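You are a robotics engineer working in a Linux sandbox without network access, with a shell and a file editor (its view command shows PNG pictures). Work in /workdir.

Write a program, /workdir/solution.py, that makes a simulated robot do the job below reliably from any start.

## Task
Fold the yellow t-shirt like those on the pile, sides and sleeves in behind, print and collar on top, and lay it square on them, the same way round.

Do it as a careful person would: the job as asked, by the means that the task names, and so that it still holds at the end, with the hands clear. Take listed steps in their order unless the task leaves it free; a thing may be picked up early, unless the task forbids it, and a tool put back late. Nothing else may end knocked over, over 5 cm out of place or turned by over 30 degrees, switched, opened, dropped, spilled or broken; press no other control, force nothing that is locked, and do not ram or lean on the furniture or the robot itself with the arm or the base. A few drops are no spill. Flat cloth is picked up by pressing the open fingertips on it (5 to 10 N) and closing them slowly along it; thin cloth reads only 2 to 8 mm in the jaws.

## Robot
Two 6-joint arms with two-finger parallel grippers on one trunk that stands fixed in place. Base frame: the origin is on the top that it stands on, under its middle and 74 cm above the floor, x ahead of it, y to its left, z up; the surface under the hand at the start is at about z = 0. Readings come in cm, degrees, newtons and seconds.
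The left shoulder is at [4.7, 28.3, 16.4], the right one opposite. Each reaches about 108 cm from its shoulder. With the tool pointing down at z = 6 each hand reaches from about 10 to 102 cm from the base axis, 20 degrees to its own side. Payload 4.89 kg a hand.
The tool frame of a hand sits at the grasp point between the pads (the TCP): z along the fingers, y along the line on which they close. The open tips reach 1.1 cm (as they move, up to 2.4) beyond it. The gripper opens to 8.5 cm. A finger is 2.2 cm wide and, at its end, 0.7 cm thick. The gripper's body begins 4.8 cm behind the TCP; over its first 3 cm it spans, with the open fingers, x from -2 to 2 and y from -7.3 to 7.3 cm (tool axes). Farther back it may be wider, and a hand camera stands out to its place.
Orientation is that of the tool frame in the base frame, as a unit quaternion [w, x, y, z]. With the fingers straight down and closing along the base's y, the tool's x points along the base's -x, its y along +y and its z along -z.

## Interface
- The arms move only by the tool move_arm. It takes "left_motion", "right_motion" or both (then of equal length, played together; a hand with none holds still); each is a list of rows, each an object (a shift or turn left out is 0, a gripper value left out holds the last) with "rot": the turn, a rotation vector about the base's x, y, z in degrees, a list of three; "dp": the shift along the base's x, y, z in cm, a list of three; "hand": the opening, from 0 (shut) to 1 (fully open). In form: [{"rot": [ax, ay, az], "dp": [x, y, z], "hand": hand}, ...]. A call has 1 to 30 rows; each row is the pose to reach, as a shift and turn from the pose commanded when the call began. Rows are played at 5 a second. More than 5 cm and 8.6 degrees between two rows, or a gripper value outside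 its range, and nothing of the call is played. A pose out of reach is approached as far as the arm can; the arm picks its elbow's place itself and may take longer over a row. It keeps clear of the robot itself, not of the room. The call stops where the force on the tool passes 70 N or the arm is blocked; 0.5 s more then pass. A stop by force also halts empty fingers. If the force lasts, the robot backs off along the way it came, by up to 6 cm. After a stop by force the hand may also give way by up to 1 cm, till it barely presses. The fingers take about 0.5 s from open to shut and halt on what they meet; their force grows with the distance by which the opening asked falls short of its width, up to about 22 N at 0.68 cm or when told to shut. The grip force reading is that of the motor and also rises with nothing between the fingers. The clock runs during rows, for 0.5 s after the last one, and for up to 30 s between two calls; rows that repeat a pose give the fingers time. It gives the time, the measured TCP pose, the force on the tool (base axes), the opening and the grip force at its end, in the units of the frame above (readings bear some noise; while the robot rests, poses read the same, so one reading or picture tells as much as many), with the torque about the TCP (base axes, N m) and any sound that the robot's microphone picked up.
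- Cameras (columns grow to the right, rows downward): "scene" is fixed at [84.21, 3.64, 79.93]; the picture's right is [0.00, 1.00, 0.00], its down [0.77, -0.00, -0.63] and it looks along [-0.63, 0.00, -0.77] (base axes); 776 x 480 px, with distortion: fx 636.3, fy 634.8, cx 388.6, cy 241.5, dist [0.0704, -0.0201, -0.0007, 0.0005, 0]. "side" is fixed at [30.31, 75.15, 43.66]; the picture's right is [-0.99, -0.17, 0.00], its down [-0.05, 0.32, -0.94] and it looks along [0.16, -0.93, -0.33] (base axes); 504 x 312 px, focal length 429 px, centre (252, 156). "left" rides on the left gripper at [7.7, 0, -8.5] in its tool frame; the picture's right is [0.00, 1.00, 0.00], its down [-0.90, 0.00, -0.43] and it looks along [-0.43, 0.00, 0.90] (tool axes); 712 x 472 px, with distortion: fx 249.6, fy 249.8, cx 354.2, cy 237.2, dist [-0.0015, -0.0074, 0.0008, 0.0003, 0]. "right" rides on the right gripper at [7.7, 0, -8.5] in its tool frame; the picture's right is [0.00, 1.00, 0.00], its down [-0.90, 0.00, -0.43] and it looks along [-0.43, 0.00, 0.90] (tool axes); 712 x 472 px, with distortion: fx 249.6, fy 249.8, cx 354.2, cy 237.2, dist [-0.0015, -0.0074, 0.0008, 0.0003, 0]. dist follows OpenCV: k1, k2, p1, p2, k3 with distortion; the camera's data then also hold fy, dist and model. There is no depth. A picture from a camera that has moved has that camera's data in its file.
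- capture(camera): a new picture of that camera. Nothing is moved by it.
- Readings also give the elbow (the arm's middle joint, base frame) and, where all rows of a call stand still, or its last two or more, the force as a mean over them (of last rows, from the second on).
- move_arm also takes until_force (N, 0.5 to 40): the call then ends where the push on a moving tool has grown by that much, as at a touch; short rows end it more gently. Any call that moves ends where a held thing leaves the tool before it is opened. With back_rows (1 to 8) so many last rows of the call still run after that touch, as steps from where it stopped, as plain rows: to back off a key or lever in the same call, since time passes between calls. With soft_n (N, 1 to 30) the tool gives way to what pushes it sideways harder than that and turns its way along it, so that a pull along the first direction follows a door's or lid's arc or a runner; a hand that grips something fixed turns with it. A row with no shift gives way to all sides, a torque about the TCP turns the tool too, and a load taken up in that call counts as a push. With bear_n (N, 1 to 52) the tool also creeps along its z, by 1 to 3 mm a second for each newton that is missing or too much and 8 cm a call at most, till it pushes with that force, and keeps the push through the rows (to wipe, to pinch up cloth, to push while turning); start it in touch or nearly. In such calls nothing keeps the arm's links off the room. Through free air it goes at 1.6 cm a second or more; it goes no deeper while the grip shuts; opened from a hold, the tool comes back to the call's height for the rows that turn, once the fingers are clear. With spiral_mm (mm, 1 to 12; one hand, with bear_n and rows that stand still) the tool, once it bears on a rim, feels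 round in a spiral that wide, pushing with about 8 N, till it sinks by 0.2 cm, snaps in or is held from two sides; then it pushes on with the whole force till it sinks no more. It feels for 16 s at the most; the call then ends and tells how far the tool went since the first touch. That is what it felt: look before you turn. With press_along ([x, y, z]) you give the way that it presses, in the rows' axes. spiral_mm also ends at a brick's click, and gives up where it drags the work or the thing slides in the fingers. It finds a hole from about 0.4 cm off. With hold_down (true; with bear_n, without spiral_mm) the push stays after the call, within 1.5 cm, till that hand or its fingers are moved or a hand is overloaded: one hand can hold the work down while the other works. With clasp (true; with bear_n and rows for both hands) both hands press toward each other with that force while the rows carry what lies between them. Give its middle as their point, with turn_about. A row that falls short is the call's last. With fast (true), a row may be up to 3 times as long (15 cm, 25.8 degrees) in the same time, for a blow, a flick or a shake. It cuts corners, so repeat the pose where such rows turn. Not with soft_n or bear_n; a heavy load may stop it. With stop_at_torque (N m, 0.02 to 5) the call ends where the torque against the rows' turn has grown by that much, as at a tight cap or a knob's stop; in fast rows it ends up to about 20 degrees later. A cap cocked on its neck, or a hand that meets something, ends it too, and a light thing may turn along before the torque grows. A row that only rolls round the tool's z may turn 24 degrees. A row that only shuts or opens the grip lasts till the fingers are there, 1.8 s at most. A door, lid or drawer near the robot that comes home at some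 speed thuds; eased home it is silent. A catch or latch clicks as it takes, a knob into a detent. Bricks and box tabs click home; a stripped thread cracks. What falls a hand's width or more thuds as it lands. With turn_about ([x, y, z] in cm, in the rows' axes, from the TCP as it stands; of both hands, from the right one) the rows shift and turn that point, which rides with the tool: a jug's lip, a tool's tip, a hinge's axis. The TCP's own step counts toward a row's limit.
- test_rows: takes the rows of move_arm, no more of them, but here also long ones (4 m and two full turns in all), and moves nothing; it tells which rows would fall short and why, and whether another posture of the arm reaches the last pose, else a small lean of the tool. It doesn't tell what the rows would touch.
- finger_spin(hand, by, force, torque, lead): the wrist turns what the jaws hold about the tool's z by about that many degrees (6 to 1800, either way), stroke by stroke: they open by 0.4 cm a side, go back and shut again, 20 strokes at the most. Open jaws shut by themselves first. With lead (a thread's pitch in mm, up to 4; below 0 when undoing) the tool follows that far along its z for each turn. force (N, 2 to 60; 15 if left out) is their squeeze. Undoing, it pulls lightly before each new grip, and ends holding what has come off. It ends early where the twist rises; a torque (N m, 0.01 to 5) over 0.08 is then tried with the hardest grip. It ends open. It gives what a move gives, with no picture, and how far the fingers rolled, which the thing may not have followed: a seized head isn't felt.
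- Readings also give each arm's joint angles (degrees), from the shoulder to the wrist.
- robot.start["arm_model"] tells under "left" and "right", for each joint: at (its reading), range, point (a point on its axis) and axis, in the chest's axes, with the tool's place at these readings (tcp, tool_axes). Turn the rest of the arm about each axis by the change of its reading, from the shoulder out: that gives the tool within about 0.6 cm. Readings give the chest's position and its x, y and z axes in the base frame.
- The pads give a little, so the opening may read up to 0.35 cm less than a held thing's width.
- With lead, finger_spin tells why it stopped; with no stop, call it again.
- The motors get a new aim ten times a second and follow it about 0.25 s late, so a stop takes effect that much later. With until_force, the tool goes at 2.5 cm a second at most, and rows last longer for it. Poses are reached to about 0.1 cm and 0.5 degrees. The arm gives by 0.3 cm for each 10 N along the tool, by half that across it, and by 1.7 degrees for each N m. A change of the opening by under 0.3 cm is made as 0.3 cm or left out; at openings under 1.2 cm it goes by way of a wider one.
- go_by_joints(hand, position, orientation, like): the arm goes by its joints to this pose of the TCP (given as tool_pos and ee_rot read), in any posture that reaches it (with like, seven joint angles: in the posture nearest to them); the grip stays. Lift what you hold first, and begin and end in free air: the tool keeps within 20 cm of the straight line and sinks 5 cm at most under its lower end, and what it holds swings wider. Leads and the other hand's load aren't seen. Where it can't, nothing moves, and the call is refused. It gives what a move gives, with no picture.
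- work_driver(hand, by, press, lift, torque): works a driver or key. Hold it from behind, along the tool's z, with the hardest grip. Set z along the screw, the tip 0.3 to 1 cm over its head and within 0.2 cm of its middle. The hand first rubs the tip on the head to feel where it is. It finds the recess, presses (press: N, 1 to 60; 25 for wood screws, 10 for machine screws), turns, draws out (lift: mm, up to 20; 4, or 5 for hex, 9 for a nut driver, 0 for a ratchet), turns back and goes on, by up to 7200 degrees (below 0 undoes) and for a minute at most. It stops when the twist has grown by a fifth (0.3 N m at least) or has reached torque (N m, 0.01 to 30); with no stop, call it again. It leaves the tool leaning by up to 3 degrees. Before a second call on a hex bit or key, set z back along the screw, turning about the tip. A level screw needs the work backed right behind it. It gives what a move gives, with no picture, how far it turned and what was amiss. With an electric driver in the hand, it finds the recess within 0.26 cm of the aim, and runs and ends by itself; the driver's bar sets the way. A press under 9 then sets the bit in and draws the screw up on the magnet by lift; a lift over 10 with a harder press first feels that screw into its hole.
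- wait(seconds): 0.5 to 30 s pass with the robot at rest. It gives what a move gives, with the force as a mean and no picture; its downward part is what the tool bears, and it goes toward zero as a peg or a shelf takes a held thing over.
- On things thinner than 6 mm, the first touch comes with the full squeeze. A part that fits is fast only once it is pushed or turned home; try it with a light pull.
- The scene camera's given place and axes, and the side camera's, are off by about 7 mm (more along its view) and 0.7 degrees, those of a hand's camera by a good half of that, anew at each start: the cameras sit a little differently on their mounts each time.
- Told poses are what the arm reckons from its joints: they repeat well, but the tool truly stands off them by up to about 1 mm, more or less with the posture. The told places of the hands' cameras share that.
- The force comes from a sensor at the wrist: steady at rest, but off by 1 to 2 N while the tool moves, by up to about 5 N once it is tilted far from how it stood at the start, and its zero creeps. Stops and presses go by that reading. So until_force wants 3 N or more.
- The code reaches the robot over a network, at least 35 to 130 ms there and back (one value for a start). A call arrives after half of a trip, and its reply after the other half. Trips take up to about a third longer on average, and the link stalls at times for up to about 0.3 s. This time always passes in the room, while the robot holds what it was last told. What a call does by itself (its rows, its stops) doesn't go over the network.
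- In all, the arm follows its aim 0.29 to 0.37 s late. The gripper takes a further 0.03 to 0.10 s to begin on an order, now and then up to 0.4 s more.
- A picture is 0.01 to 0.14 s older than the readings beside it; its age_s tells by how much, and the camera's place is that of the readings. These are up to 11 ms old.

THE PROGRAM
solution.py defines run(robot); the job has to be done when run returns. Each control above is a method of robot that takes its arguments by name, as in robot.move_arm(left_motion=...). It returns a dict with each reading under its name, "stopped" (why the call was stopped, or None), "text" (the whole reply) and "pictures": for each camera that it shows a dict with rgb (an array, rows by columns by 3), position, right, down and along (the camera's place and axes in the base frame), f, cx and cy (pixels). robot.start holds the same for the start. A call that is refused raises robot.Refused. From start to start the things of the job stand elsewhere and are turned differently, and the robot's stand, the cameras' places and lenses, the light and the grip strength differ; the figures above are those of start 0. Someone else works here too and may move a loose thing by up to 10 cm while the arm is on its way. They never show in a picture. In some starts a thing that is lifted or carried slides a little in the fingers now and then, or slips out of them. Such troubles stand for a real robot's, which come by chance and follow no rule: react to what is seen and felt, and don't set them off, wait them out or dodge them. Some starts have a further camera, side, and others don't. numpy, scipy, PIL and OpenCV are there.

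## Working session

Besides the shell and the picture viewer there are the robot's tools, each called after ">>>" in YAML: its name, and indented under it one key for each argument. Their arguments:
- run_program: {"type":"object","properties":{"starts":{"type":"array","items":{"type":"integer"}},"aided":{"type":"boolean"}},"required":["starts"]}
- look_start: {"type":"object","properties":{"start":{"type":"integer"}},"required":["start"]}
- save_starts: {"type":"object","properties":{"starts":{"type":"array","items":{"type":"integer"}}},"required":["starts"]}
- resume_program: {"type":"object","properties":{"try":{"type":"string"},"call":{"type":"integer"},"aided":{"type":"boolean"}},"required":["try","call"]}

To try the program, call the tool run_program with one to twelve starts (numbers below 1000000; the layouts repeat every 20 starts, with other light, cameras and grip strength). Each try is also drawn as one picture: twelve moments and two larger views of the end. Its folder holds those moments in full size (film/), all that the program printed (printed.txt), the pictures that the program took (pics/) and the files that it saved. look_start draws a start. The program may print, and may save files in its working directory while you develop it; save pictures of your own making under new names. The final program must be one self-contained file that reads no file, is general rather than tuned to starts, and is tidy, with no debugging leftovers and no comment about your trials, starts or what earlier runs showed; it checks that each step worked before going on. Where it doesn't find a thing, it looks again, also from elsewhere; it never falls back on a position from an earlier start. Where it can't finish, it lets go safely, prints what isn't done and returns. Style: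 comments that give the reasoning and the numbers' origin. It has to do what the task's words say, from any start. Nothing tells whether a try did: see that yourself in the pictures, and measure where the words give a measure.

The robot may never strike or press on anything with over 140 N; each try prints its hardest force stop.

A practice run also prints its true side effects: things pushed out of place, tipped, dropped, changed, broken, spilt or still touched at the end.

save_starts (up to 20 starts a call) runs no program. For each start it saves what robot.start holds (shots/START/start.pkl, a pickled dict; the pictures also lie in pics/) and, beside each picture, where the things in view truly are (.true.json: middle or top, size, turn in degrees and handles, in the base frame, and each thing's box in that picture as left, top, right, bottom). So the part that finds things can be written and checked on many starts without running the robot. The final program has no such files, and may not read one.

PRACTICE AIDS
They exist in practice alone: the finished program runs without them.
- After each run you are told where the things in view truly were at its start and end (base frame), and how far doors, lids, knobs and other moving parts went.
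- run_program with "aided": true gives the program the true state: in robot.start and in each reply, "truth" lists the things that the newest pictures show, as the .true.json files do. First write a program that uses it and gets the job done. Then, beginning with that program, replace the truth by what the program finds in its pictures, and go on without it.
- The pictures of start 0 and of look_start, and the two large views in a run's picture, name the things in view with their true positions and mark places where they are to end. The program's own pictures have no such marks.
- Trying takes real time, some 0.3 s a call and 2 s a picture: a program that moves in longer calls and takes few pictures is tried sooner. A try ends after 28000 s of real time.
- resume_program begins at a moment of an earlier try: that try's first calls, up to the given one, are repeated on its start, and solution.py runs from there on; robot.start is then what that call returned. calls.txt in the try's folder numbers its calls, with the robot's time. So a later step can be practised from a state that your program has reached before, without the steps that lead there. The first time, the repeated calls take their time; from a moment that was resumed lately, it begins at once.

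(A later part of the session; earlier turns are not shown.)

View /workdir/pics/m.png

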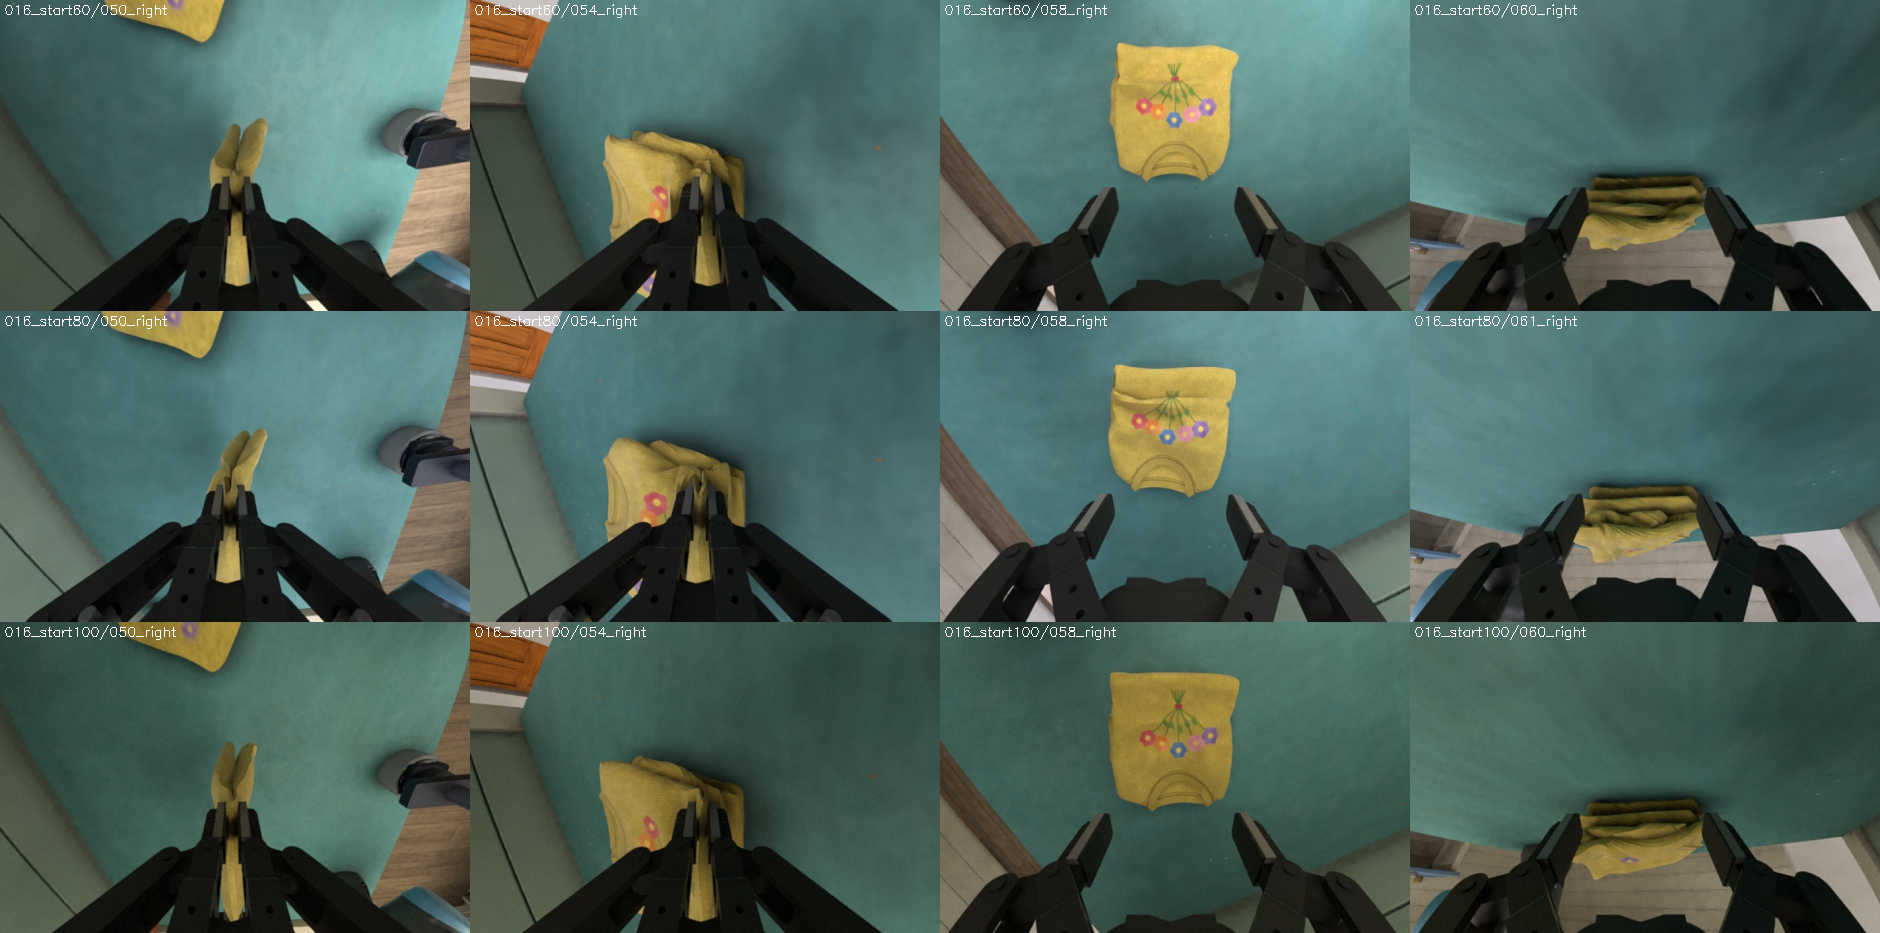

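```bash
cd /workdir; ls; ls dev; wc -l dev/core.py dev/see.py dev/job.py; ls runs | tail -20
```

```text
__pycache__
dev
dev_bak1
dev_bak2
pics
runs
shots
solution.py
start0
c2.py
col.py
core.py
crop.py
devlib.py
dv.py
e1.py
e10.py
e2.py
e3.py
e4.py
e5.py
e6.py
e7.py
e8.py
e9.py
f1.py
f2.py
f3.py
fake.py
fakev.py
fin.py
fk.sh
g1.py
g2.py
g3.py
h1.py
h2.py
h3.py
h4.py
h5.py
jaws.py
job.py
k1.py
k2.py
k3.py
k4.py
k5.py
k6.py
k7.py
k8.py
k9.py
lay.py
lib0.py
mk.sh
mkres.py
mkvar.py
model.py
mont.py
p1.py
p2.py
p3.py
piles.py
r1.py
r2.py
see.py
seq.py
t1.py
t10.py
t11.py
t12.py
t13.py
t14.py
t15.py
t16.py
t17.py
t18.py
t2.py
t3.py
t4.py
t5.py
t6.py
t7.py
t8.py
t9.py
top.py
v1.py
vis.py
  401 dev/core.py
  403 dev/see.py
  491 dev/job.py
 1295 total
034_start410
034_start411
034_start412
034_start413
034_start414
034_start415
034_start419
035_start0
035_start19
035_start3
035_start303
035_start306
035_start319
035_start323
035_start326
035_start339
035_start343
035_start346
035_start6
036_start0
```

```bash
cd /workdir; cat dev/job.py
```

```text
# ---------------------------------------------------------------- plans for the hands

def bite(edge, inward, yaw, inset, tilt=0.):
    """The open and the shut pose of a pinch at an edge.

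    The inner finger stays where it lands, and the outer one scoops the edge up to it from
    0.8 cm outside. A tilt keeps the inner finger above a thick bundle. Open tips fall short
    of shut ones, by 1.3 cm at the full opening.
    """
    opening = min(8.4, (inset + 0.8) / cosd(tilt))
    short = 1.3 * (opening / JAWS) ** 3
    wide = pose(edge + inward * (opening / 2 * cosd(tilt) - 0.8 + short * sind(tilt)),
                (opening / 2 + 0.7) * sind(tilt) - short * cosd(tilt), yaw, inward * tilt, opening)
    shut = pose(edge + inward * ((opening - 0.25) * cosd(tilt) - 0.8), 0.95 * sind(tilt), yaw, inward * tilt)
    return wide, shut


def withdrawal(p, back, upright):
    """Opens a leaning hand about its lower finger, and swings that out from under the cloth.

    A finger that got into a sleeve or the hem sheds it only when the hand turns upright.
    """
    across = unit(p[YAW] + 90)
    tilt, out = abs(p[LEAN] @ across), -np.sign(p[LEAN] @ across) * across
    opened = altered(p, rise=0.45 * 2.9 * sind(tilt), opening=2.9)
    shift = out * back * sind(tilt + 20)
    clear = altered(opened, shift, back * cosd(tilt + 20), lean=p[LEAN] + 2.2 * shift)      # the wrist stays put
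    raised = altered(clear, out, 2., lean=clear[LEAN] + (-across * (clear[LEAN] @ across) if upright else 2.2 * out))
    return np.array([p + (opened - p) / 3, p + (opened - p) * 2 / 3, opened, opened, (opened + clear) / 2, clear,
                     raised, raised, altered(raised, z=max(HOVER, raised[Z] + 3))])


class Plan:
    """A pinch for each hand, the legs of the way that follows it, and the letting go.

    thickness is the least that the jaws read with all layers in them, step the length of a row.
    """

    def __init__(self, bites, legs, thickness=0.15, step=4., back=4., upright=True):
        self.bites, self.legs = bites, legs
        self.thickness, self.step, self.back, self.upright = thickness, step, back, upright

    def ways(self):
        return {hand: np.vstack([self.bites[hand], *(leg[hand] for leg in self.legs),
                                 withdrawal(self.legs[-1][hand][-1], self.back, self.upright)[-4:]]) for hand in HANDS}

    def room(self, arms):
        return arms.room({hand: np.vstack([way[:1], way[1:-4:3], way[-5:]]) for hand, way in self.ways().items()})

    def finish(self, arms):
        """Works out what was left open while places were compared."""


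def side_plan(shirt, side, fold):
    """One hand takes the sleeve's end and the other the hem's corner over the fold line.

    The arcs are flatter than the cloth is long, so that they don't pull on the body. The hands
    end leaning the way they came, which lays the pinched edges flat, and away from each other.
    """
    sleeve, hem = HANDS if side > 0 else HANDS[::-1]
    slant = 31       # of the sleeve, whose end has its middle near (7.8, 22.5)
    cuff = shirt.moved(7.8, side * 22.5, side * slant)
    bites = {sleeve: bite(cuff.origin, -side * cuff.v, cuff.yaw, 2.9),
             hem: bite(shirt(HEM + 2.5, side * BODY), -side * shirt.v, shirt.yaw, 2.7)}
    way = {}
    for hand, loop, arch in ((sleeve, 1.8, 0.5), (hem, 1.0, 0.9)):      # loop is the cloth that the bend takes
        u, v = shirt.local(bites[hand][1]) * [1, side]
        radius = v - fold - loop / 2
        way[hand] = []
        for t in np.linspace(0, 1, 15)[1:]:
            yaw = shirt.yaw + (hand == sleeve) * side * slant * (1 - 2 * t)
            lean = t * (40 * side * unit(yaw + 90) - (hand == sleeve) * 15 * shirt.u)
            way[hand].append(pose(shirt(u, side * (v - radius * (1 - cosd(180 * t)))),
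                                  0.2 + arch * (radius + 1) * sind(180 * t) + 1.3 * t, yaw, lean))
    return Plan(bites, [way])


SPREAD = 7.      # hands side by side pinch this far from the middle: near the corners, yet 3 cm apart


def half_plan(strip, length):
    """Both hands take the hem to just short of the shoulders, so that it won't show from the front."""
    hem = strip.moved(-length / 2)
    bites = {hand: bite(hem(0, SIDE[hand] * SPREAD), hem.u, hem.yaw - SIDE[hand] * 90, 3.) for hand in HANDS}
    way = {}
    for hand, (_, shut) in bites.items():
        u, v = hem.local(shut)
        radius = (32.2 - u) / 2      # 38 cm, less the 3 in the fingers and what the thick bend takes
        way[hand] = [pose(hem(u + radius * (1 - cosd(180 * t)), v), 0.2 + 0.8 * radius * sind(180 * t) + 2 * t,
                          shut[YAW], -30 * t * hem.u) for t in np.linspace(0, 1, 23)[1:]]
    return Plan(bites, [way])


def flip_plan(bundle, length):
    """Lifts the bundle by its shoulders till it hangs, and lays it down the other way.

    The pinch is deep enough to take in the hem as well, so that no layer can fall out.
    """
    inset = 6.5
    fold = bundle.moved(length / 2, turn=180)      # where the folded edge will lie
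    bites = {hand: bite(fold(-0.6, SIDE[hand] * SPREAD), fold.u, fold.yaw - SIDE[hand] * 90, inset, 25)
             for hand in HANDS}
    hang = length + 0.6 - 0.75 * inset
    lift, across, lay = {}, {}, {}
    for hand, (_, shut) in bites.items():
        lift[hand] = [pose(shut[:2] + 0.6 * hang * (1 - cosd(a)) * fold.u, shut[Z] + (hang + 3 - shut[Z]) * sind(a),
                           shut[YAW], shut[LEAN] * (1 - a / 90)) for a in np.linspace(0, 90, 11)[1:]]
        # Touching down 2 cm early and dragging that far draws the lower end straight.
        lay[hand] = [pose(fold((hang + 2) * sind(a) - 2, SIDE[hand] * SPREAD), 1.2 + (hang - 1.7) * cosd(a),
                          shut[YAW], -40 * a / 90 * fold.u) for a in np.linspace(0, 90, 17)]
        across[hand] = [altered(lay[hand][0], z=hang + 3)]
    return Plan(bites, [lift, across, lay], thickness=0.4, step=3., back=4.5)


# How a hand holds an edge of the bundle: its lean inward, its roll along that edge, and
# its twist (with 180 the camera is on the other side). About 40 degrees inward keeps the
# edge flattest; the others are for piles that leave no room for that.
Hold = namedtuple('Hold', 'inward roll twist')
HOLDS = [Hold(*values) for values in itertools.product((50, 40, 30, 20, 10), range(-40, 41, 8), (0, 180))]
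# The holds of both hands. With no turn they are at the bundle's sides, else at its ends.
Grip = namedtuple('Grip', 'turn left right')
BITE = 4.        # how far in the bundle is pinched for carrying


def awkwardness(hold):
    return (40 - hold.inward) ** 2 + hold.roll ** 2 + hold.twist / 10


def holding(frame, turn, span, z, hand, hold):
    """The pose of one hand on a bundle. A hold a little toward the collar keeps that end from sagging."""
    frame = frame.moved(0 if turn else 1.2, turn=turn)
    return rolled(pose(frame(0, SIDE[hand] * (span / 2 - BITE + 0.2)), z, frame.yaw + hold.twist,
                       -SIDE[hand] * hold.inward * frame.v), hold.roll)


def laying(pile, frame, turn, span, hand, hold):
    """Over the pile and down on it. The hands part by 0.9 cm each, which draws the bundle smooth."""
    return [holding(frame, turn, span, pile.top + 7, hand, hold),
            holding(frame, turn, span + 1.8, pile.top + 1.2, hand, hold)]


class CarryPlan(Plan):
    """Both hands take the bundle by opposite edges, and carry it level onto the pile.

    On the way, the bundle's state is its x, y, z and yaw, and the two leans of each hand.
    """

    def __init__(self, frame, bundle, pile, grip):
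        self.grip, self.span = grip, bundle.length if grip.turn else bundle.width
        goal = frame.toward(pile.frame, 1)
        self.ends = [np.r_[frame.origin, pile.top + 7, frame.yaw, 40, grip.left.roll, 40, grip.right.roll],
                     np.r_[goal.origin, pile.top + 7, goal.yaw, grip.left[:2], grip.right[:2]]]
        edges = frame.moved(0 if grip.turn else 1.2, turn=grip.turn)
        holds = dict(zip(HANDS, grip[1:]))
        # The hands pinch with the roll that they need at the pile: rolling later would skew the bundle.
        bites = {hand: [rolled(p, hold.roll) for p in bite(edges(0, SIDE[hand] * self.span / 2), -SIDE[hand] * edges.v,
                                                           edges.yaw + hold.twist, BITE, 35)]
                 for hand, hold in holds.items()}
        lay = {hand: laying(pile, goal, grip.turn, self.span, hand, hold)[1:] for hand, hold in holds.items()}
        super().__init__(bites, [self.poses(self.ends[:1]), self.along(self.ends), lay],
                         thickness=0.3, step=2.5, upright=False)

    def poses(self, states):
        return {hand: np.array([holding(Frame(state, state[YAW]), self.grip.turn, self.span, state[Z], hand,
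                                        Hold(*state[k:k + 2], hold.twist)) for state in states])
                for hand, hold, k in zip(HANDS, self.grip[1:], (4, 6))}

    def along(self, stops):
        """The poses on the way through these states, a row apart."""
        def between(a, b):
            return np.linspace(a, b, 2 + int(max(np.linalg.norm((b - a)[:3]) / 4.5, abs(b - a)[3:].max() / 7)))[1:]

        return self.poses(np.vstack([between(a, b) for a, b in zip(stops, stops[1:])]))

    def room(self, arms):
        """At the pinch only, since the grip suits the pile and many ways lead there; but all turn the wrists."""
        ways = self.ways()
        return min(arms.room({hand: way[:3] for hand, way in ways.items()}),
                   *(arms.arm[hand].spin_room(arms.arm[hand].posture(way)[4]) for hand, way in ways.items()))

    def finish(self, arms):
        def nearby(state):
            state = state + arms.dice.normal(0, [8, 8, 3, 15, 8, 12, 8, 12]) * arms.dice.random()
            state[Z] = np.clip(state[Z], self.ends[0][Z], 25)
            state[4:] = np.clip(state[4:], [10, -40] * 2, [55, 40] * 2)
            return state

        # The bundle keeps 7 cm from the robot, or as far as the pile does.
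        ends = self.poses(self.ends)
        load = 7 + min(0, arms.room(ends, 7) - min(arms.room(ends), ENOUGH))
        stops = find_way(*self.ends, nearby, lambda *leg: arms.room(self.along(leg), load), arms.dice)
        self.legs[1] = self.along(stops)


def drag_ways(cloth, goal, mirror):
    """Two open hands press on opposite corners of the body, which keeps all of it flat."""
    frames = [cloth.frame.toward(goal, share) for share in np.linspace(0, 1, 9)]
    z = -1. if min(cloth.sides) == BODY else -0.5      # fully open tips end 1.3 higher
    return {hand: np.array([pose(at(10 * SIDE[hand] * mirror - 1, SIDE[hand] * (side - 5.5)), z,
                                 at.yaw - 45 * mirror, opening=JAWS) for at in frames])
            for hand, side in zip(HANDS, cloth.sides)}


def spin_ways(bundle, goal, turn, base, aside):
    """The open right hand presses on a bundle's middle, and turns as far to either side of straight ahead."""
    yaw = heading(bundle.origin - base[:2]) - turn / 2
    ends = pose(bundle.origin, -0.4, yaw, opening=JAWS), pose(goal.origin, -0.4, yaw + turn, opening=JAWS)
    return {'left': np.tile(aside, (9, 1)), 'right': np.linspace(*ends, 9)}


# ---------------------------------------------------------------- touching the cloth

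class Hands:
    """Presses on the cloth, slides it, pinches it and takes it along a plan."""

    def __init__(self, arms, eyes):
        self.arms, self.eyes = arms, eyes

    def nearest(self, ways):
        return int(np.argmin(sum(np.linalg.norm((np.atleast_2d(way) - self.arms.now(hand))[:, :3], axis=1)
                                 for hand, way in ways.items())))

    def go(self, ways, step=4., **options):
        """A move with nothing to keep hold of: cloth that parts from the fingers is no reason to end it."""
        for _ in range(4):
            try:
                return self.arms.move(ways, step, **options)
            except Slip:
                ways = {hand: np.atleast_2d(way)[self.nearest(ways):] for hand, way in ways.items()}
        raise Trouble('the hands are caught in the cloth')

    def press(self, poses, force):
        """Brings the open fingertips down till they bear on the cloth. Gives the options that keep that up."""
        arms = self.arms
        self.go({hand: altered(p, rise=0.7) for hand, p in poses.items()}, 2.)
        # The force reads up to a few newtons in free air, most of all with the hand tilted.
        idle = {hand: arms.push(hand) for hand in poses}
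        bearing = {'bear_n': force + float(np.clip(max(idle.values()), 0, 3)), 'press_along': [0, 0, -1]}
        if any(p[LEAN].any() for p in poses.values()):
            # A leaning finger curls at about 4 N, so here the depth is set, and not the force.
            self.go({hand: [altered(p, rise=-0.55)] * 2 for hand, p in poses.items()})
            return bearing
        for _ in range(4):
            self.go({hand: [p] * 4 for hand, p in poses.items()}, **bearing)
            if min(arms.push(hand) - idle[hand] for hand in poses) > 3:
                return bearing
            poses = {hand: altered(p, z=arms.now(hand)[Z] - 0.1) for hand, p in poses.items()}
        raise Trouble("the fingers don't get down to the cloth")

    def slide(self, cloth, ways):
        """The fingers hold cloth better than the table does, so it goes along with them."""
        self.arms.travel({hand: altered(way[0], z=max(way[0, Z], 5)) for hand, way in ways.items()})
        if self.eyes.moved_away(cloth):
            return False
        ways = {hand: way for hand, way in ways.items() if way[0, Z] < HOVER}
        bearing = self.press({hand: way[0] for hand, way in ways.items()}, 6 if len(ways) == 2 else 8)
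        for part in (slice(1, 5), slice(5, None)):
            self.go({hand: [altered(p, z=self.arms.now(hand)[Z]) for p in way[part]] for hand, way in ways.items()},
                    2., **bearing)
        self.go({hand: altered(self.arms.now(hand), z=HOVER) for hand in ways})
        return True

    def pinch(self, plan):
        """Tells whether both hands have the cloth."""
        bearing = self.press({hand: wide for hand, (wide, _) in plan.bites.items()}, 7)
        shares = np.minimum(np.arange(1, 11) / 8, 1)[:, None]      # slowly, and two more rows for the jaws' lag
        self.go({hand: altered(wide, z=self.arms.now(hand)[Z]) + shares * (shut - wide)
                 for hand, (wide, shut) in plan.bites.items()}, **bearing)
        return min(self.arms.width(hand) for hand in HANDS) >= plan.thickness

    def let_go(self, plan):
        self.go({hand: withdrawal(self.arms.now(hand), plan.back, plan.upright) for hand in HANDS}, 2.5)

    def put_back(self, plan, gone):
        """Retraces the legs gone so far, draws out what the pinch has gathered, and lets go."""
        self.go({hand: [p for leg in gone for p in leg[hand]][::-1]
                 + [altered(shut, rise=1), altered(shut, unit(heading(wide - shut)), 0.6)]
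                 for hand, (wide, shut) in plan.bites.items()}, plan.step)
        self.let_go(plan)

    def handle(self, plan, target=None):
        """Plays a plan from over its pinch. Tells whether the cloth got to its end; if not, it is put back.

        target is what it is to be laid on, which has to be in its place before the last leg.
        """
        gone = []
        if not self.pinch(plan):
            self.put_back(plan, gone)
            return False
        for leg in plan.legs:
            last = leg is plan.legs[-1]
            if last and target and self.eyes.moved_away(target):
                self.put_back(plan, gone)
                return False
            try:
                self.arms.move(leg, plan.step)
            except Trouble as trouble:
                k = self.nearest(leg)
                if not (last and isinstance(trouble, Slip) and k >= 0.6 * (len(leg['left']) - 1)):
                    self.put_back(plan, gone + [{hand: leg[hand][:k] for hand in HANDS}])
                    return False
                self.go({hand: leg[hand][k:] for hand in HANDS}, plan.step)      # this late it falls into place
            gone.append(leg)
        self.let_go(plan)
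        return True

    def retreat(self):
        """Opens the hands where they are, and lifts them clear."""
        for hand in HANDS:
            opened = altered(self.arms.now(hand), opening=max(3., self.arms.asked[hand]))
            try:
                self.go({hand: [opened] * 3 + [altered(opened, z=max(opened[Z], 18))]})
            except (Trouble, self.arms.robot.Refused) as trouble:
                print(f"The {hand} hand couldn't be lifted clear: {trouble}")


# ---------------------------------------------------------------- the job

FRONT = np.array([40., 0.])      # where both hands have the most room
# Places for the cloth's middle that both hands may reach, and turns to try there.
PLACES = [Frame((x, y), turn) for x in range(21, 61, 3) for y in range(-21, 40, 3) for turn in range(-80, 81, 8)]


class Job:
    def __init__(self, robot):
        self.arms = Arms(robot)
        self.eyes = Eyes(self.arms)
        self.hands = Hands(self.arms, self.eyes)
        self.to_do = ['folding the left side in', 'folding the right side in', 'folding it in half',
                      'turning it over', 'laying it on the pile']

    def slides(self, cloth, goal):
        """The ways to slide the cloth to a goal."""
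        if cloth.length > BUNDLE.longest:
            return (drag_ways(cloth, goal, mirror) for mirror in (1, -1))
        short = wrap(goal.yaw - cloth.frame.yaw)
        turns = [short, short - 360 * np.sign(short)][:1 + (abs(short) > 90)]
        base = self.arms.arm['right'].base
        return (spin_ways(cloth.frame, goal, turn, base, aside) for turn in turns for aside in ASIDE)

    def place_for(self, cloth, plans, yaw, enough):
        """The nearest place with room for all these plans, to which the cloth can be slid; and the ways there."""
        frame, rim = cloth.frame, cloth.rim[0, ::2].T
        squeezed = min(self.eyes.floor_room(frame(*rim)) - 0.5, 1.5)      # it may start close to something

        def slide_to(goal):
            return roomiest(self.slides(cloth, goal), lambda ways, _: self.arms.room(ways), 1.)

        def rooms(goal):
            yield self.eyes.floor_room(goal(*rim)) - SAFETY
            for plan in plans:
                yield plan(goal).room(self.arms)
            # Pressed down as it is, the cloth goes exactly with the hands: a slide needs no room to spare.
            if min(self.eyes.floor_room(frame.toward(goal, t)(*rim)) for t in np.linspace(0, 1, 9)) < squeezed \
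                    or slide_to(goal)[1] < 0.3:
                yield -np.inf

        def room(goal, most):
            least = np.inf
            for least in itertools.accumulate(rooms(goal), min):
                if least <= most:
                    break
            return least

        places = sorted(PLACES, key=lambda place: np.hypot(np.linalg.norm(place.origin - frame.origin), place.yaw / 4))
        goal, most = roomiest((place.moved(turn=frame.yaw if yaw is None else yaw) for place in places), room, enough)
        return (goal, slide_to(goal)[0]) if most > 0.3 else None

    def step(self, frame, look, plans_for, yaw=None, target=None):
        """Looks at the cloth, makes room if need be and plays the next plan, till that has worked.

        plans_for gives the next plan and those that follow it, each as a function of the cloth's
        frame. One place for all of them saves sliding. The cloth is given back as it lay before.
        """
        need, slid = 0.2, False
        for _ in range(7):
            cloth = look(frame)
            frame, plans = cloth.frame, plans_for(cloth, need)[:1 if slid else None]
            rooms = [plan(frame).room(self.arms) for plan in plans]
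            if min(rooms) < need:
                place = self.place_for(cloth, plans, yaw, max(ENOUGH, need + 1))
                if not place and rooms[0] < need:
                    place = len(plans) > 1 and self.place_for(cloth, plans[:1], yaw, max(ENOUGH, need + 1))
                    if not place:
                        raise Trouble('there is no room for the arms')
                if place:
                    if self.hands.slide(cloth, place[1]):
                        frame, slid = place[0], True
                    continue
            plan = plans[0](frame)
            plan.finish(self.arms)
            self.arms.travel({hand: altered(wide, rise=5) for hand, (wide, _) in plan.bites.items()})
            if not self.arms.allowed(plan.ways()):
                need = max(need, self.arms.room(plan.ways())) + 0.5
            elif not self.eyes.moved_away(cloth) and self.hands.handle(plan, target and target()):
                self.to_do.pop(0)
                return cloth
        raise Trouble("the hands don't get a hold of the cloth")

    def grip(self, bundle, need):
        """The least awkward grip that leaves room to lay a bundle on the pile."""
        arms, pile = self.arms, self.arms.pile

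        def ending(turn, hand, hold):
            over, laid = laying(pile, pile.frame, turn, bundle.length if turn else bundle.width, hand, hold)
            return np.vstack([over, laid, withdrawal(laid, 4., False)[-4:]])

        def usable(turn, hand, hold):
            # The wrist turns on the way from in front of the robot, where the bundle is picked up.
            way = ending(turn, hand, hold)
            spin = arms.arm[hand].posture(np.linspace(altered(way[0], FRONT - pile.frame.origin), way[0], 9))[4]
            return min(arms.room({hand: way}), arms.arm[hand].spin_room(spin)) > need

        def grips():
            for turn in (0, -90, 90):
                ways = {(hand, hold): ending(turn, hand, hold) for hand in HANDS for hold in HOLDS}
                holds = [[hold for hold in HOLDS if usable(turn, hand, hold)] for hand in HANDS]
                for left, right in sorted(itertools.product(*holds), key=lambda pair: sum(map(awkwardness, pair))):
                    yield Grip(turn, left, right), {'left': ways['left', left], 'right': ways['right', right]}

        best, most = roomiest(grips(), lambda option, _: arms.room(option[1]), need + 0.2)
        if most < 0:
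            raise Trouble('there is no room for both hands at the pile')
        return best[0]

    def fold(self, frame):
        """Gives the frame where the bundle should lie."""
        eyes, pile = self.eyes, self.arms.pile
        fold = pile.width / 2 + 0.35      # the pile's rounded sides read that much narrower than they are
        plans = [lambda at: side_plan(at, 1, fold), lambda at: side_plan(at, -1, fold),
                 lambda at: half_plan(at, Shirt.length)]
        shirt = self.step(frame, eyes.see_shirt, lambda *_: plans)
        shirt = self.step(shirt.frame, lambda at: eyes.see_shirt(at, fold), lambda *_: plans[1:])
        strip = self.step(shirt.frame, lambda at: eyes.see_box(at, STRIP, pile),
                          lambda strip, _: [lambda at: half_plan(at, strip.length)])
        return strip.frame.moved(strip.length / 4)

    def turn_over(self, frame):
        """The bundle is spun first, so that it ends the same way round as the pile."""
        pile = self.arms.pile

        def plans_for(bundle, _):
            grip = self.grip(bundle, 0.)
            return [lambda at: flip_plan(at, bundle.length),
                    lambda at: CarryPlan(at.moved(turn=180), bundle, pile, grip)]

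        bundle = self.step(frame, lambda at: self.eyes.see_box(at, BUNDLE, pile), plans_for, yaw=pile.frame.yaw + 180)
        return bundle.frame.moved(turn=180)

    def lay_on_pile(self, frame):
        arms = self.arms

        def look(at):
            arms.pile = self.eyes.see_box(arms.pile.frame, PILE)
            return self.eyes.see_box(at, TURNED, arms.pile)

        def plans_for(bundle, need):
            grip = self.grip(bundle, need)
            return [lambda at: CarryPlan(at, bundle, arms.pile, grip)]

        self.step(frame, look, plans_for, target=lambda: arms.pile)

    def faults(self):
        """What is amiss with the shirt on the pile, by the task's measures."""
        pile = self.arms.pile
        top = self.eyes.see_box(pile.frame, PILE._replace(name='shirt on the pile', top=pile.top + LAYER))
        growth = np.array([top.length - pile.length, top.width - pile.width])
        checks = {"it doesn't lie square on the pile": abs(wrap(top.frame.yaw - pile.frame.yaw)) > 10
                  or np.max(abs(pile.frame.local(top.frame.origin)) + abs(growth) / 2) > 2.5,
                  "it isn't the size of those on the pile": abs(growth).max() > 2.5,
                  'a part of it sticks out': top.stray > 1.5}
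        return [fault for fault, found in checks.items() if found]

    def do(self):
        self.arms.wall = find_wall([TopView(picture, 0.) for picture in self.eyes.pictures[1:]])
        frame = self.eyes.calibrate(self.eyes.find_shirt())
        self.arms.pile = self.eyes.find_pile(Shirt(frame))
        self.lay_on_pile(self.turn_over(self.fold(frame)))
        return self.faults()


def run(robot):
    job = Job(robot)
    try:
        faults = job.do()
        print('The shirt lies folded on the pile' + (', but ' + ' and '.join(faults) if faults else '') + '.')
    except (Trouble, robot.Refused) as trouble:
        job.hands.retreat()
        print(f'Stopped: {trouble}. Not done: {", ".join(job.to_do) or "a neat fold"}.')
```

```bash
cd /workdir; cat dev/core.py
```

```text
"""Folds the t-shirt that lies face down on the table, and lays it on the pile.

The sides and sleeves are folded in, then the hem up to the shoulders. That bundle is
turned over, so that print and collar are on top, and carried level onto the pile. Each
step begins with a look from the right hand's camera, which also checks the step before.
Where the arms lack room for a step, the cloth is first slid over the table.
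Lengths are in cm and angles in degrees, in the base frame.
"""
import itertools
from collections import namedtuple

import cv2
import numpy as np
from scipy import ndimage
from scipy.optimize import minimize
from scipy.spatial.transform import Rotation

HANDS = ('left', 'right')
SIDE = {'left': 1, 'right': -1}


class Trouble(Exception):
    """A step that can't be done or didn't work."""


class Slip(Trouble):
    """The cloth has left the fingers."""


# ---------------------------------------------------------------- plane geometry

def sind(angle):
    return np.sin(np.radians(angle))


def cosd(angle):
    return np.cos(np.radians(angle))


def unit(angle):
    return np.array([cosd(angle), sind(angle)])


def heading(d):
    return np.degrees(np.arctan2(d[1], d[0]))


def wrap(angle):
    return (angle + 180) % 360 - 180


class Frame:
    """Axes on the table: u toward a shirt's collar, v to the left of that."""

    def __init__(self, origin, yaw):
        self.origin, self.yaw = np.array(origin[:2], float), float(yaw)
        self.u, self.v = unit(yaw), unit(yaw + 90)

    def __call__(self, u, v):
        return self.origin + np.multiply.outer(u, self.u) + np.multiply.outer(v, self.v)

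    def local(self, xy):
        d = np.asarray(xy)[..., :2] - self.origin
        return np.stack([d @ self.u, d @ self.v], -1)

    def moved(self, u=0., v=0., turn=0.):
        return Frame(self(u, v), self.yaw + turn)

    def toward(self, other, share):
        return Frame(self.origin + share * (other.origin - self.origin),
                     self.yaw + share * wrap(other.yaw - self.yaw))


# ---------------------------------------------------------------- hand poses
# A pose is seven numbers: the place of the shut fingertips (x, y, z), the yaw (the
# jaws close across it and the camera sits behind it), the lean (where the fingers
# point away from straight down, x and y in degrees) and the opening.

TIP = 2.4        # the shut fingertips reach this far beyond the TCP
JAWS = 8.52      # the full opening
Z, YAW, LEAN, OPENING = 2, 3, slice(4, 6), 6
DOWN = Rotation.from_quat([0, 1, 0, 0])


def pose(xy, z, yaw, lean=(0., 0.), opening=0.):
    return np.array([xy[0], xy[1], z, yaw, lean[0], lean[1], opening], float)


def altered(p, shift=(0., 0.), rise=0., **values):
    q = p + np.r_[shift, rise, 0, 0, 0, 0]
    for name, value in values.items():
        q[{'z': Z, 'yaw': YAW, 'lean': LEAN, 'opening': OPENING}[name]] = value
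    return q


def turn_of(p):
    zero = np.zeros_like(p[..., 0])
    lean = Rotation.from_rotvec(np.stack([p[..., 5], -p[..., 4], zero], -1), degrees=True)
    return lean * Rotation.from_rotvec(np.stack([zero, zero, p[..., YAW]], -1), degrees=True) * DOWN


def tcp_of(p):
    return p[..., :3] - turn_of(p).apply([0, 0, TIP])


def pose_of(tip, turn, opening):
    along = turn.apply([0, 0, 1])
    lean = np.degrees(np.arccos(min(1, -along[2]))) * unit(heading(along))
    upright = turn_of(pose(tip, 0, 0, lean)).inv() * turn
    return pose(tip, tip[2], -heading(upright.apply([1, 0, 0])), lean, opening)


def rolled(p, angle):
    """The hand turned about the line on which it closes, with a corner of its tips where their edge was."""
    turn = turn_of(p)
    q = pose_of(p[:3] - turn.apply([0, 0, 1.1 * abs(sind(angle))]),      # a finger is 2.2 wide
                turn * Rotation.from_euler('y', angle, degrees=True), p[OPENING])
    return altered(q, yaw=p[YAW] + wrap(q[YAW] - p[YAW]))


def rows_through(ways, step):
    """Cuts the hands' waypoints into rows of equal count, within the limits of a row."""
    rows = {hand: [] for hand in ways}
    for k in range(1, len(next(iter(ways.values())))):
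        legs = {hand: (way[k - 1], way[k]) for hand, way in ways.items()}
        count = max(max(np.linalg.norm(b[:3] - a[:3]) / step,
                        np.hypot(b[YAW] - a[YAW], np.linalg.norm(b[LEAN] - a[LEAN])) / 7.5,
                        abs(b[OPENING] - a[OPENING]) / 3, 1) for a, b in legs.values())
        for hand, (a, b) in legs.items():
            rows[hand].extend(np.linspace(a, b, int(np.ceil(count - 1e-6)) + 1)[1:])
    return {hand: np.array(r) for hand, r in rows.items()}


# ---------------------------------------------------------------- room for the arms

class Arm:
    """One arm, elbow up, as a chain of balls (x, y, z, radius).

    Its lengths come from the arm model; its thickness is taken from the pictures, and
    is about that with which the robot itself reckons.
    """

    # The hand in its tool frame: body, wrist, camera and the box opposite.
    HAND = np.array([[0, 0, -8.5, 3.8], [0, 0, -12, 4.2], [0, 0, -16, 4.4], [0, 0, -20, 4.2],
                     [0, 0, -24, 4.3], [0, 0, -26.5, 4.3], [7.7, 0, -8.8, 2.3], [5, 0, -11, 1.3],
                     [-3.3, 0, -9.5, 2.0], [-3.3, 0, -12, 2.0]])
    # One finger: y when shut, y gained per cm of opening, z, radius.
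    FINGER = np.array([[0.1, 0.5, 1.2, 1.2], [0.8, 0.5, -1.3, 1.3], [2.7, 0.3, -4.6, 2.1],
                       [4.0, 0.14, -7.0, 2.1]])

    def __init__(self, model, chest):
        point = np.array(model['point']) + chest
        self.base = point[0]
        radial = point[6] - point[5]
        across = unit(heading(radial) + 90)
        self.shoulder_out = (point[1] - point[0])[:2] @ across
        self.wrist_out = (point[5] - point[0])[:2] @ across
        self.upper = np.hypot((point[3] - point[1])[:2] @ unit(heading(radial)), point[3][2] - point[1][2])
        self.fore = np.linalg.norm(point[4] - point[3])
        self.link = np.linalg.norm(radial[:2])
        self.tool = point[5][2] - (model['tcp'][2] + chest[2])
        self.spin_limit = model['range'][6][1]

    def posture(self, poses):
        """Balls of the hand, the forearm and the rest; the spare reach; the last joint's angle."""
        axes = turn_of(poses).as_matrix()
        tcp = poses[:, :3] - TIP * axes[:, :, 2]
        wrist = tcp - self.tool * axes[:, :, 2]
        away = (wrist - self.base)[:, :2]
        far = np.linalg.norm(away, axis=1)
        swing = np.arctan2(away[:, 1], away[:, 0]) - np.arcsin(np.clip(self.wrist_out / far, -1, 1))
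        radial = np.c_[np.cos(swing), np.sin(swing), 0 * swing]
        across = np.c_[-np.sin(swing), np.cos(swing), 0 * swing]
        link = np.cross(axes[:, :, 2], across)
        link /= np.linalg.norm(link, axis=1)[:, None]
        knee = wrist - self.link * link
        end = knee - self.wrist_out * across
        out, up = np.sum((end - self.base) * radial, 1), end[:, 2] - self.base[2]
        span = np.hypot(out, up)
        rise = np.arctan2(up, out) + np.arccos(np.clip(
            (self.upper ** 2 + span ** 2 - self.fore ** 2) / (2 * self.upper * span), -1, 1))
        elbow = self.base + self.upper * (np.cos(rise)[:, None] * radial + np.outer(np.sin(rise), [0, 0, 1]))
        # Folded to under 15.5 cm, the wrist meets the upper arm.
        spare = np.minimum.reduce([self.upper + self.fore - 1 - span, span - 15.5, far - abs(self.wrist_out) - 2])
        spin = np.arctan2(-np.sum(link * axes[:, :, 1], 1), -np.sum(link * axes[:, :, 0], 1))

        def chain(a, b, count, radius):
            t = np.linspace(0, 1, count)[None, :, None]
            return np.dstack([a[:, None] + t * (b - a)[:, None], np.full((len(a), count), radius)])

        local = np.tile(self.HAND, (len(poses), 1, 1))
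        for sign in (1, -1):
            finger = np.tile(self.FINGER, (len(poses), 1, 1))
            finger[:, :, 1] = sign * (finger[:, :, 0] + finger[:, :, 1] * poses[:, OPENING, None])
            finger[:, :, 0] = 0
            local = np.hstack([local, finger])
        hand = np.dstack([tcp[:, None] + local[:, :, :3] @ axes.transpose(0, 2, 1), local[:, :, 3]])
        foot, side = self.base + 0 * tcp, self.shoulder_out * across
        forearm = np.hstack([chain(elbow + 1.1 * side, elbow, 4, 6.0), chain(elbow, end, 10, 4.2),
                             chain(end - 0.1 * (knee - end), knee, 4, 4.2), chain(knee - 2 * link, wrist, 4, 4.3)])
        root = np.hstack([chain(foot * [1, 1, 0.1], foot, 4, 7.0), chain(foot, foot + 1.1 * side, 4, 7.4),
                          chain(foot + side, elbow + side, 9, 5.4)])
        return hand, forearm, root, spare, np.degrees(np.unwrap(spin))

    def spin_room(self, spin):
        """What the last joint has left along a way, with 4 degrees counted as a cm."""
        return (self.spin_limit - 3 - abs(spin).max()) / 4


def gap(a, b):
    """The least distance between two sets of balls, which are compared row by row."""
    d = np.linalg.norm(a[:, :, None, :3] - b[:, None, :, :3], axis=-1)
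    return (d - a[:, :, None, 3] - b[:, None, :, 3]).min()


SAFETY = 1.      # room that doesn't count, for the errors of this model
ENOUGH = 2.      # room that covers the errors of seeing and of sliding the cloth


def roomiest(options, room, enough=ENOUGH):
    """The first of the options with enough room, or else the one with the most; and that room.

    room also gets the most found so far, so that it can give up early.
    """
    best, most = None, -SAFETY
    for option in options:
        left = room(option, most)
        if left > most:
            best, most = option, left
        if most >= enough:
            break
    return best, most


def find_way(start, goal, nearby, room, dice):
    """Grows a tree of legs from each end, at random, till the two can be joined.

    room tells the least room on a leg. The longer the search takes, the less of it will do.
    """
    def free(a, b):
        return room(a, b) >= need

    need = min(ENOUGH, room(start, start) - 0.3, room(goal, goal) - 0.3)
    if free(start, goal):
        return [start, goal]
    trees = [[start]], [[goal]]
    for turn, need in enumerate(np.linspace(need, min(need, 0), 8000)):
        mine, theirs = trees[turn % 2], trees[1 - turn % 2]
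        target = theirs[dice.integers(len(theirs))][-1]
        picks = [mine[k] for k in dice.integers(len(mine), size=dice.choice([1, 4, 30]))]
        branch = min(picks, key=lambda b: np.linalg.norm(b[-1] - target))
        stop = nearby(branch[-1] + dice.choice([0, 0, 0.1, 0.3, 0.6]) * (target - branch[-1]))
        if not free(branch[-1], stop):
            continue
        mine.append(branch + [stop])
        other = min(theirs, key=lambda b: np.linalg.norm(b[-1] - stop))
        if free(stop, other[-1]):
            way = other + mine[-1][::-1] if turn % 2 else mine[-1] + other[::-1]
            needed = [0]
            while needed[-1] < len(way) - 1:
                needed.append(next(k for k in range(len(way) - 1, 0, -1)
                                   if k == needed[-1] + 1 or free(way[needed[-1]], way[k])))
            return [way[k] for k in needed]
    raise Trouble('there is no free way for the arms')


# The robot's camera mast between the arms, measured in the side pictures: its foot,
# the plate on that, and the pole, which leans back.
MAST = np.array([[[0, 0, 1.5, 5.3], [0, 0, 5, 4.2]] + [[x, 0, 9.5, 3.2] for x in (-8.5, -5, -1.5, 2, 5.2)]
                 + [[-0.24 * (z - 10), 0, z, 2.2] for z in range(13, 85, 3)]])
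HOVER = 12.      # fingertips this high clear the pile with a shirt on it


class Arms:
    """Moves the two hands, and tells how much room they have."""

    def __init__(self, robot):
        self.robot, self.reading = robot, robot.start
        chest = np.array(robot.start['chest position'])
        self.arm = {hand: Arm(robot.start['arm_model'][hand], chest) for hand in HANDS}
        self.wall = None     # its outward direction and its distance
        self.pile = None
        self.asked = {hand: self.width(hand) for hand in HANDS}
        self.dice = np.random.default_rng(0)

    def now(self, hand):
        w, x, y, z = self.reading[hand + '_ee_rot']
        turn = Rotation.from_quat([x, y, z, w])
        return pose_of(self.reading[hand + '_tool_pos'] + turn.apply([0, 0, TIP]), turn, self.asked[hand])

    def width(self, hand):
        return self.reading[hand + '_grip_width']

    def push(self, hand):
        return self.reading[hand + '_ft_force'][2]

    def room(self, rows, load=None):
        """The least room along these rows of poses. A hand left out isn't counted.

        load is the radius of what hangs between the hands.
        """
        gaps, arms, roots = [], [], []
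        for hand, poses in rows.items():
            poses = np.atleast_2d(poses)
            tool, forearm, root, spare, spin = self.arm[hand].posture(poses)
            moving = np.hstack([tool, forearm])
            arms.append(np.hstack([moving, root]))
            roots.append(root)
            gaps += [spare.min() + SAFETY, self.arm[hand].spin_room(spin) + SAFETY, gap(tool, root),
                     gap(arms[-1], MAST), (forearm[..., 2] - forearm[..., 3]).min()]
            if self.wall:
                gaps.append((self.wall[1] - moving[..., :2] @ self.wall[0] - moving[..., 3]).min())
            if self.pile:
                beside = moving[poses[:, Z] < self.pile.top]      # fingertips above it may touch it
                gaps.append(np.min(self.pile.distance(beside[..., :3]) - beside[..., 3], initial=99) + SAFETY)
        if len(arms) == 2:
            gaps.append(gap(*arms))
        if load is not None:
            ball = (rows['left'] + rows['right'])[:, None, :4] / 2 * [1, 1, 1, 0] + [0, 0, -3, load]
            gaps += [gap(ball, balls) for balls in roots + [MAST]]
        return min(gaps) - SAFETY

    def hide(self, xy, eye):
        """Which of these places on the table the arms hide from an eye."""
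        balls = np.hstack([part for hand in HANDS for part in self.arm[hand].posture(self.now(hand)[None])[1:3]])[0]
        rays, centres = np.c_[xy, np.zeros(len(xy))] - eye, balls[:, None, :3] - eye
        nearest = rays * np.clip(np.sum(centres * rays, -1) / np.sum(rays ** 2, -1), 0, 1)[..., None]
        return np.any(np.linalg.norm(nearest - centres, axis=-1) < balls[:, 3:] + SAFETY, axis=0)

    def motions(self, rows):
        """Rows of poses as the robot takes them."""
        motions = {}
        for hand, poses in rows.items():
            here = self.now(hand)
            shifts = tcp_of(poses) - tcp_of(here)
            turns = (turn_of(poses) * turn_of(here).inv()).as_rotvec(degrees=True)
            motions[hand + '_motion'] = [
                {'dp': shift.tolist(), 'rot': turn.tolist(), 'hand': float(np.clip(p[OPENING] / JAWS, 0, 1))}
                for shift, turn, p in zip(shifts, turns, poses)]
        return motions

    def allowed(self, ways):
        """Whether the robot, by its own reckoning, can follow these ways from where it is."""
        rows = {hand: way[np.linspace(0, len(way) - 1, 30).round().astype(int)] for hand, way in ways.items()}
        return 'fall short' not in self.robot.test_rows(**self.motions(rows))['text']

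    def move(self, ways, step=4., **options):
        """Takes the hands through their waypoints, and checks that they got there."""
        ways = {hand: np.atleast_2d(way) for hand, way in ways.items()}
        for hand, way in ways.items():
            here = self.now(hand)
            ways[hand] = np.vstack([altered(here, yaw=way[0, YAW] - self.yaw_change(hand, here, way[0])), way])
        rows = rows_through(ways, step)
        count = len(next(iter(rows.values())))
        for part in np.array_split(np.arange(count), int(np.ceil(count / 30))):
            aims = {hand: poses[part] for hand, poses in rows.items()}
            self.reading = self.robot.move_arm(**self.motions(aims), **options)
            self.asked.update({hand: poses[-1, OPENING] for hand, poses in aims.items()})
            stopped = self.reading['stopped']
            if stopped:
                raise (Slip if 'held thing' in stopped else Trouble)('a move was stopped: ' + stopped)
            for hand, poses in aims.items():
                if np.linalg.norm(self.now(hand)[:2] - poses[-1, :2]) > 1.5:
                    raise Trouble(f'the {hand} hand fell short')

    def yaw_change(self, hand, a, b):
        """The turn from one yaw to another, the way round that the last joint allows."""
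        short = wrap(b[YAW] - a[YAW])
        spin = self.arm[hand].posture(np.linspace(a, altered(b, yaw=a[YAW] + short), 12))[4]
        return short - 360 * np.sign(short) * (abs(spin[-1]) > 180)

    def through(self, stops):
        """Each hand's way through these pairs of poses, with the yaw running on without jumps."""
        ways = {}
        for hand, poses in zip(HANDS, np.swapaxes(stops, 0, 1)):
            way = [poses[0]]
            for p in poses[1:]:
                way.append(altered(p, yaw=way[-1][YAW] + self.yaw_change(hand, way[-1], p)))
            ways[hand] = np.array(way)
        return ways

    def travel(self, goals):
        """Takes both hands through free air: up, across and down to their goals."""
        start, goal = (np.array([altered(p, z=max(p[Z], HOVER)) for p in pair])
                       for pair in ([self.now(hand) for hand in HANDS], [goals[hand] for hand in HANDS]))
        goal[:, YAW] = [way[-1, YAW] for way in self.through([start, goal]).values()]

        def nearby(pair):
            pair = pair + self.dice.normal(0, [12, 12, 8, 25, 12, 12, 0], (2, 7)) * self.dice.random((2, 1)) ** 2
            pair[:, Z], pair[:, LEAN] = np.clip(pair[:, Z], HOVER, 50), np.clip(pair[:, LEAN], -45, 45)
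            return pair

        def room(a, b):
            return self.room(rows_through(self.through([a, b]), 4.))

        ways = self.through(find_way(start, goal, nearby, room, self.dice))
        self.move({hand: np.vstack([way, altered(way[-1], z=goals[hand][Z])]) for hand, way in ways.items()}, 4.5)


# Places for the left hand while the right one works alone.
ASIDE = [pose(xy, 22, 0, opening=3) for xy in ((28, 36), (22, 50), (40, 42))]
```

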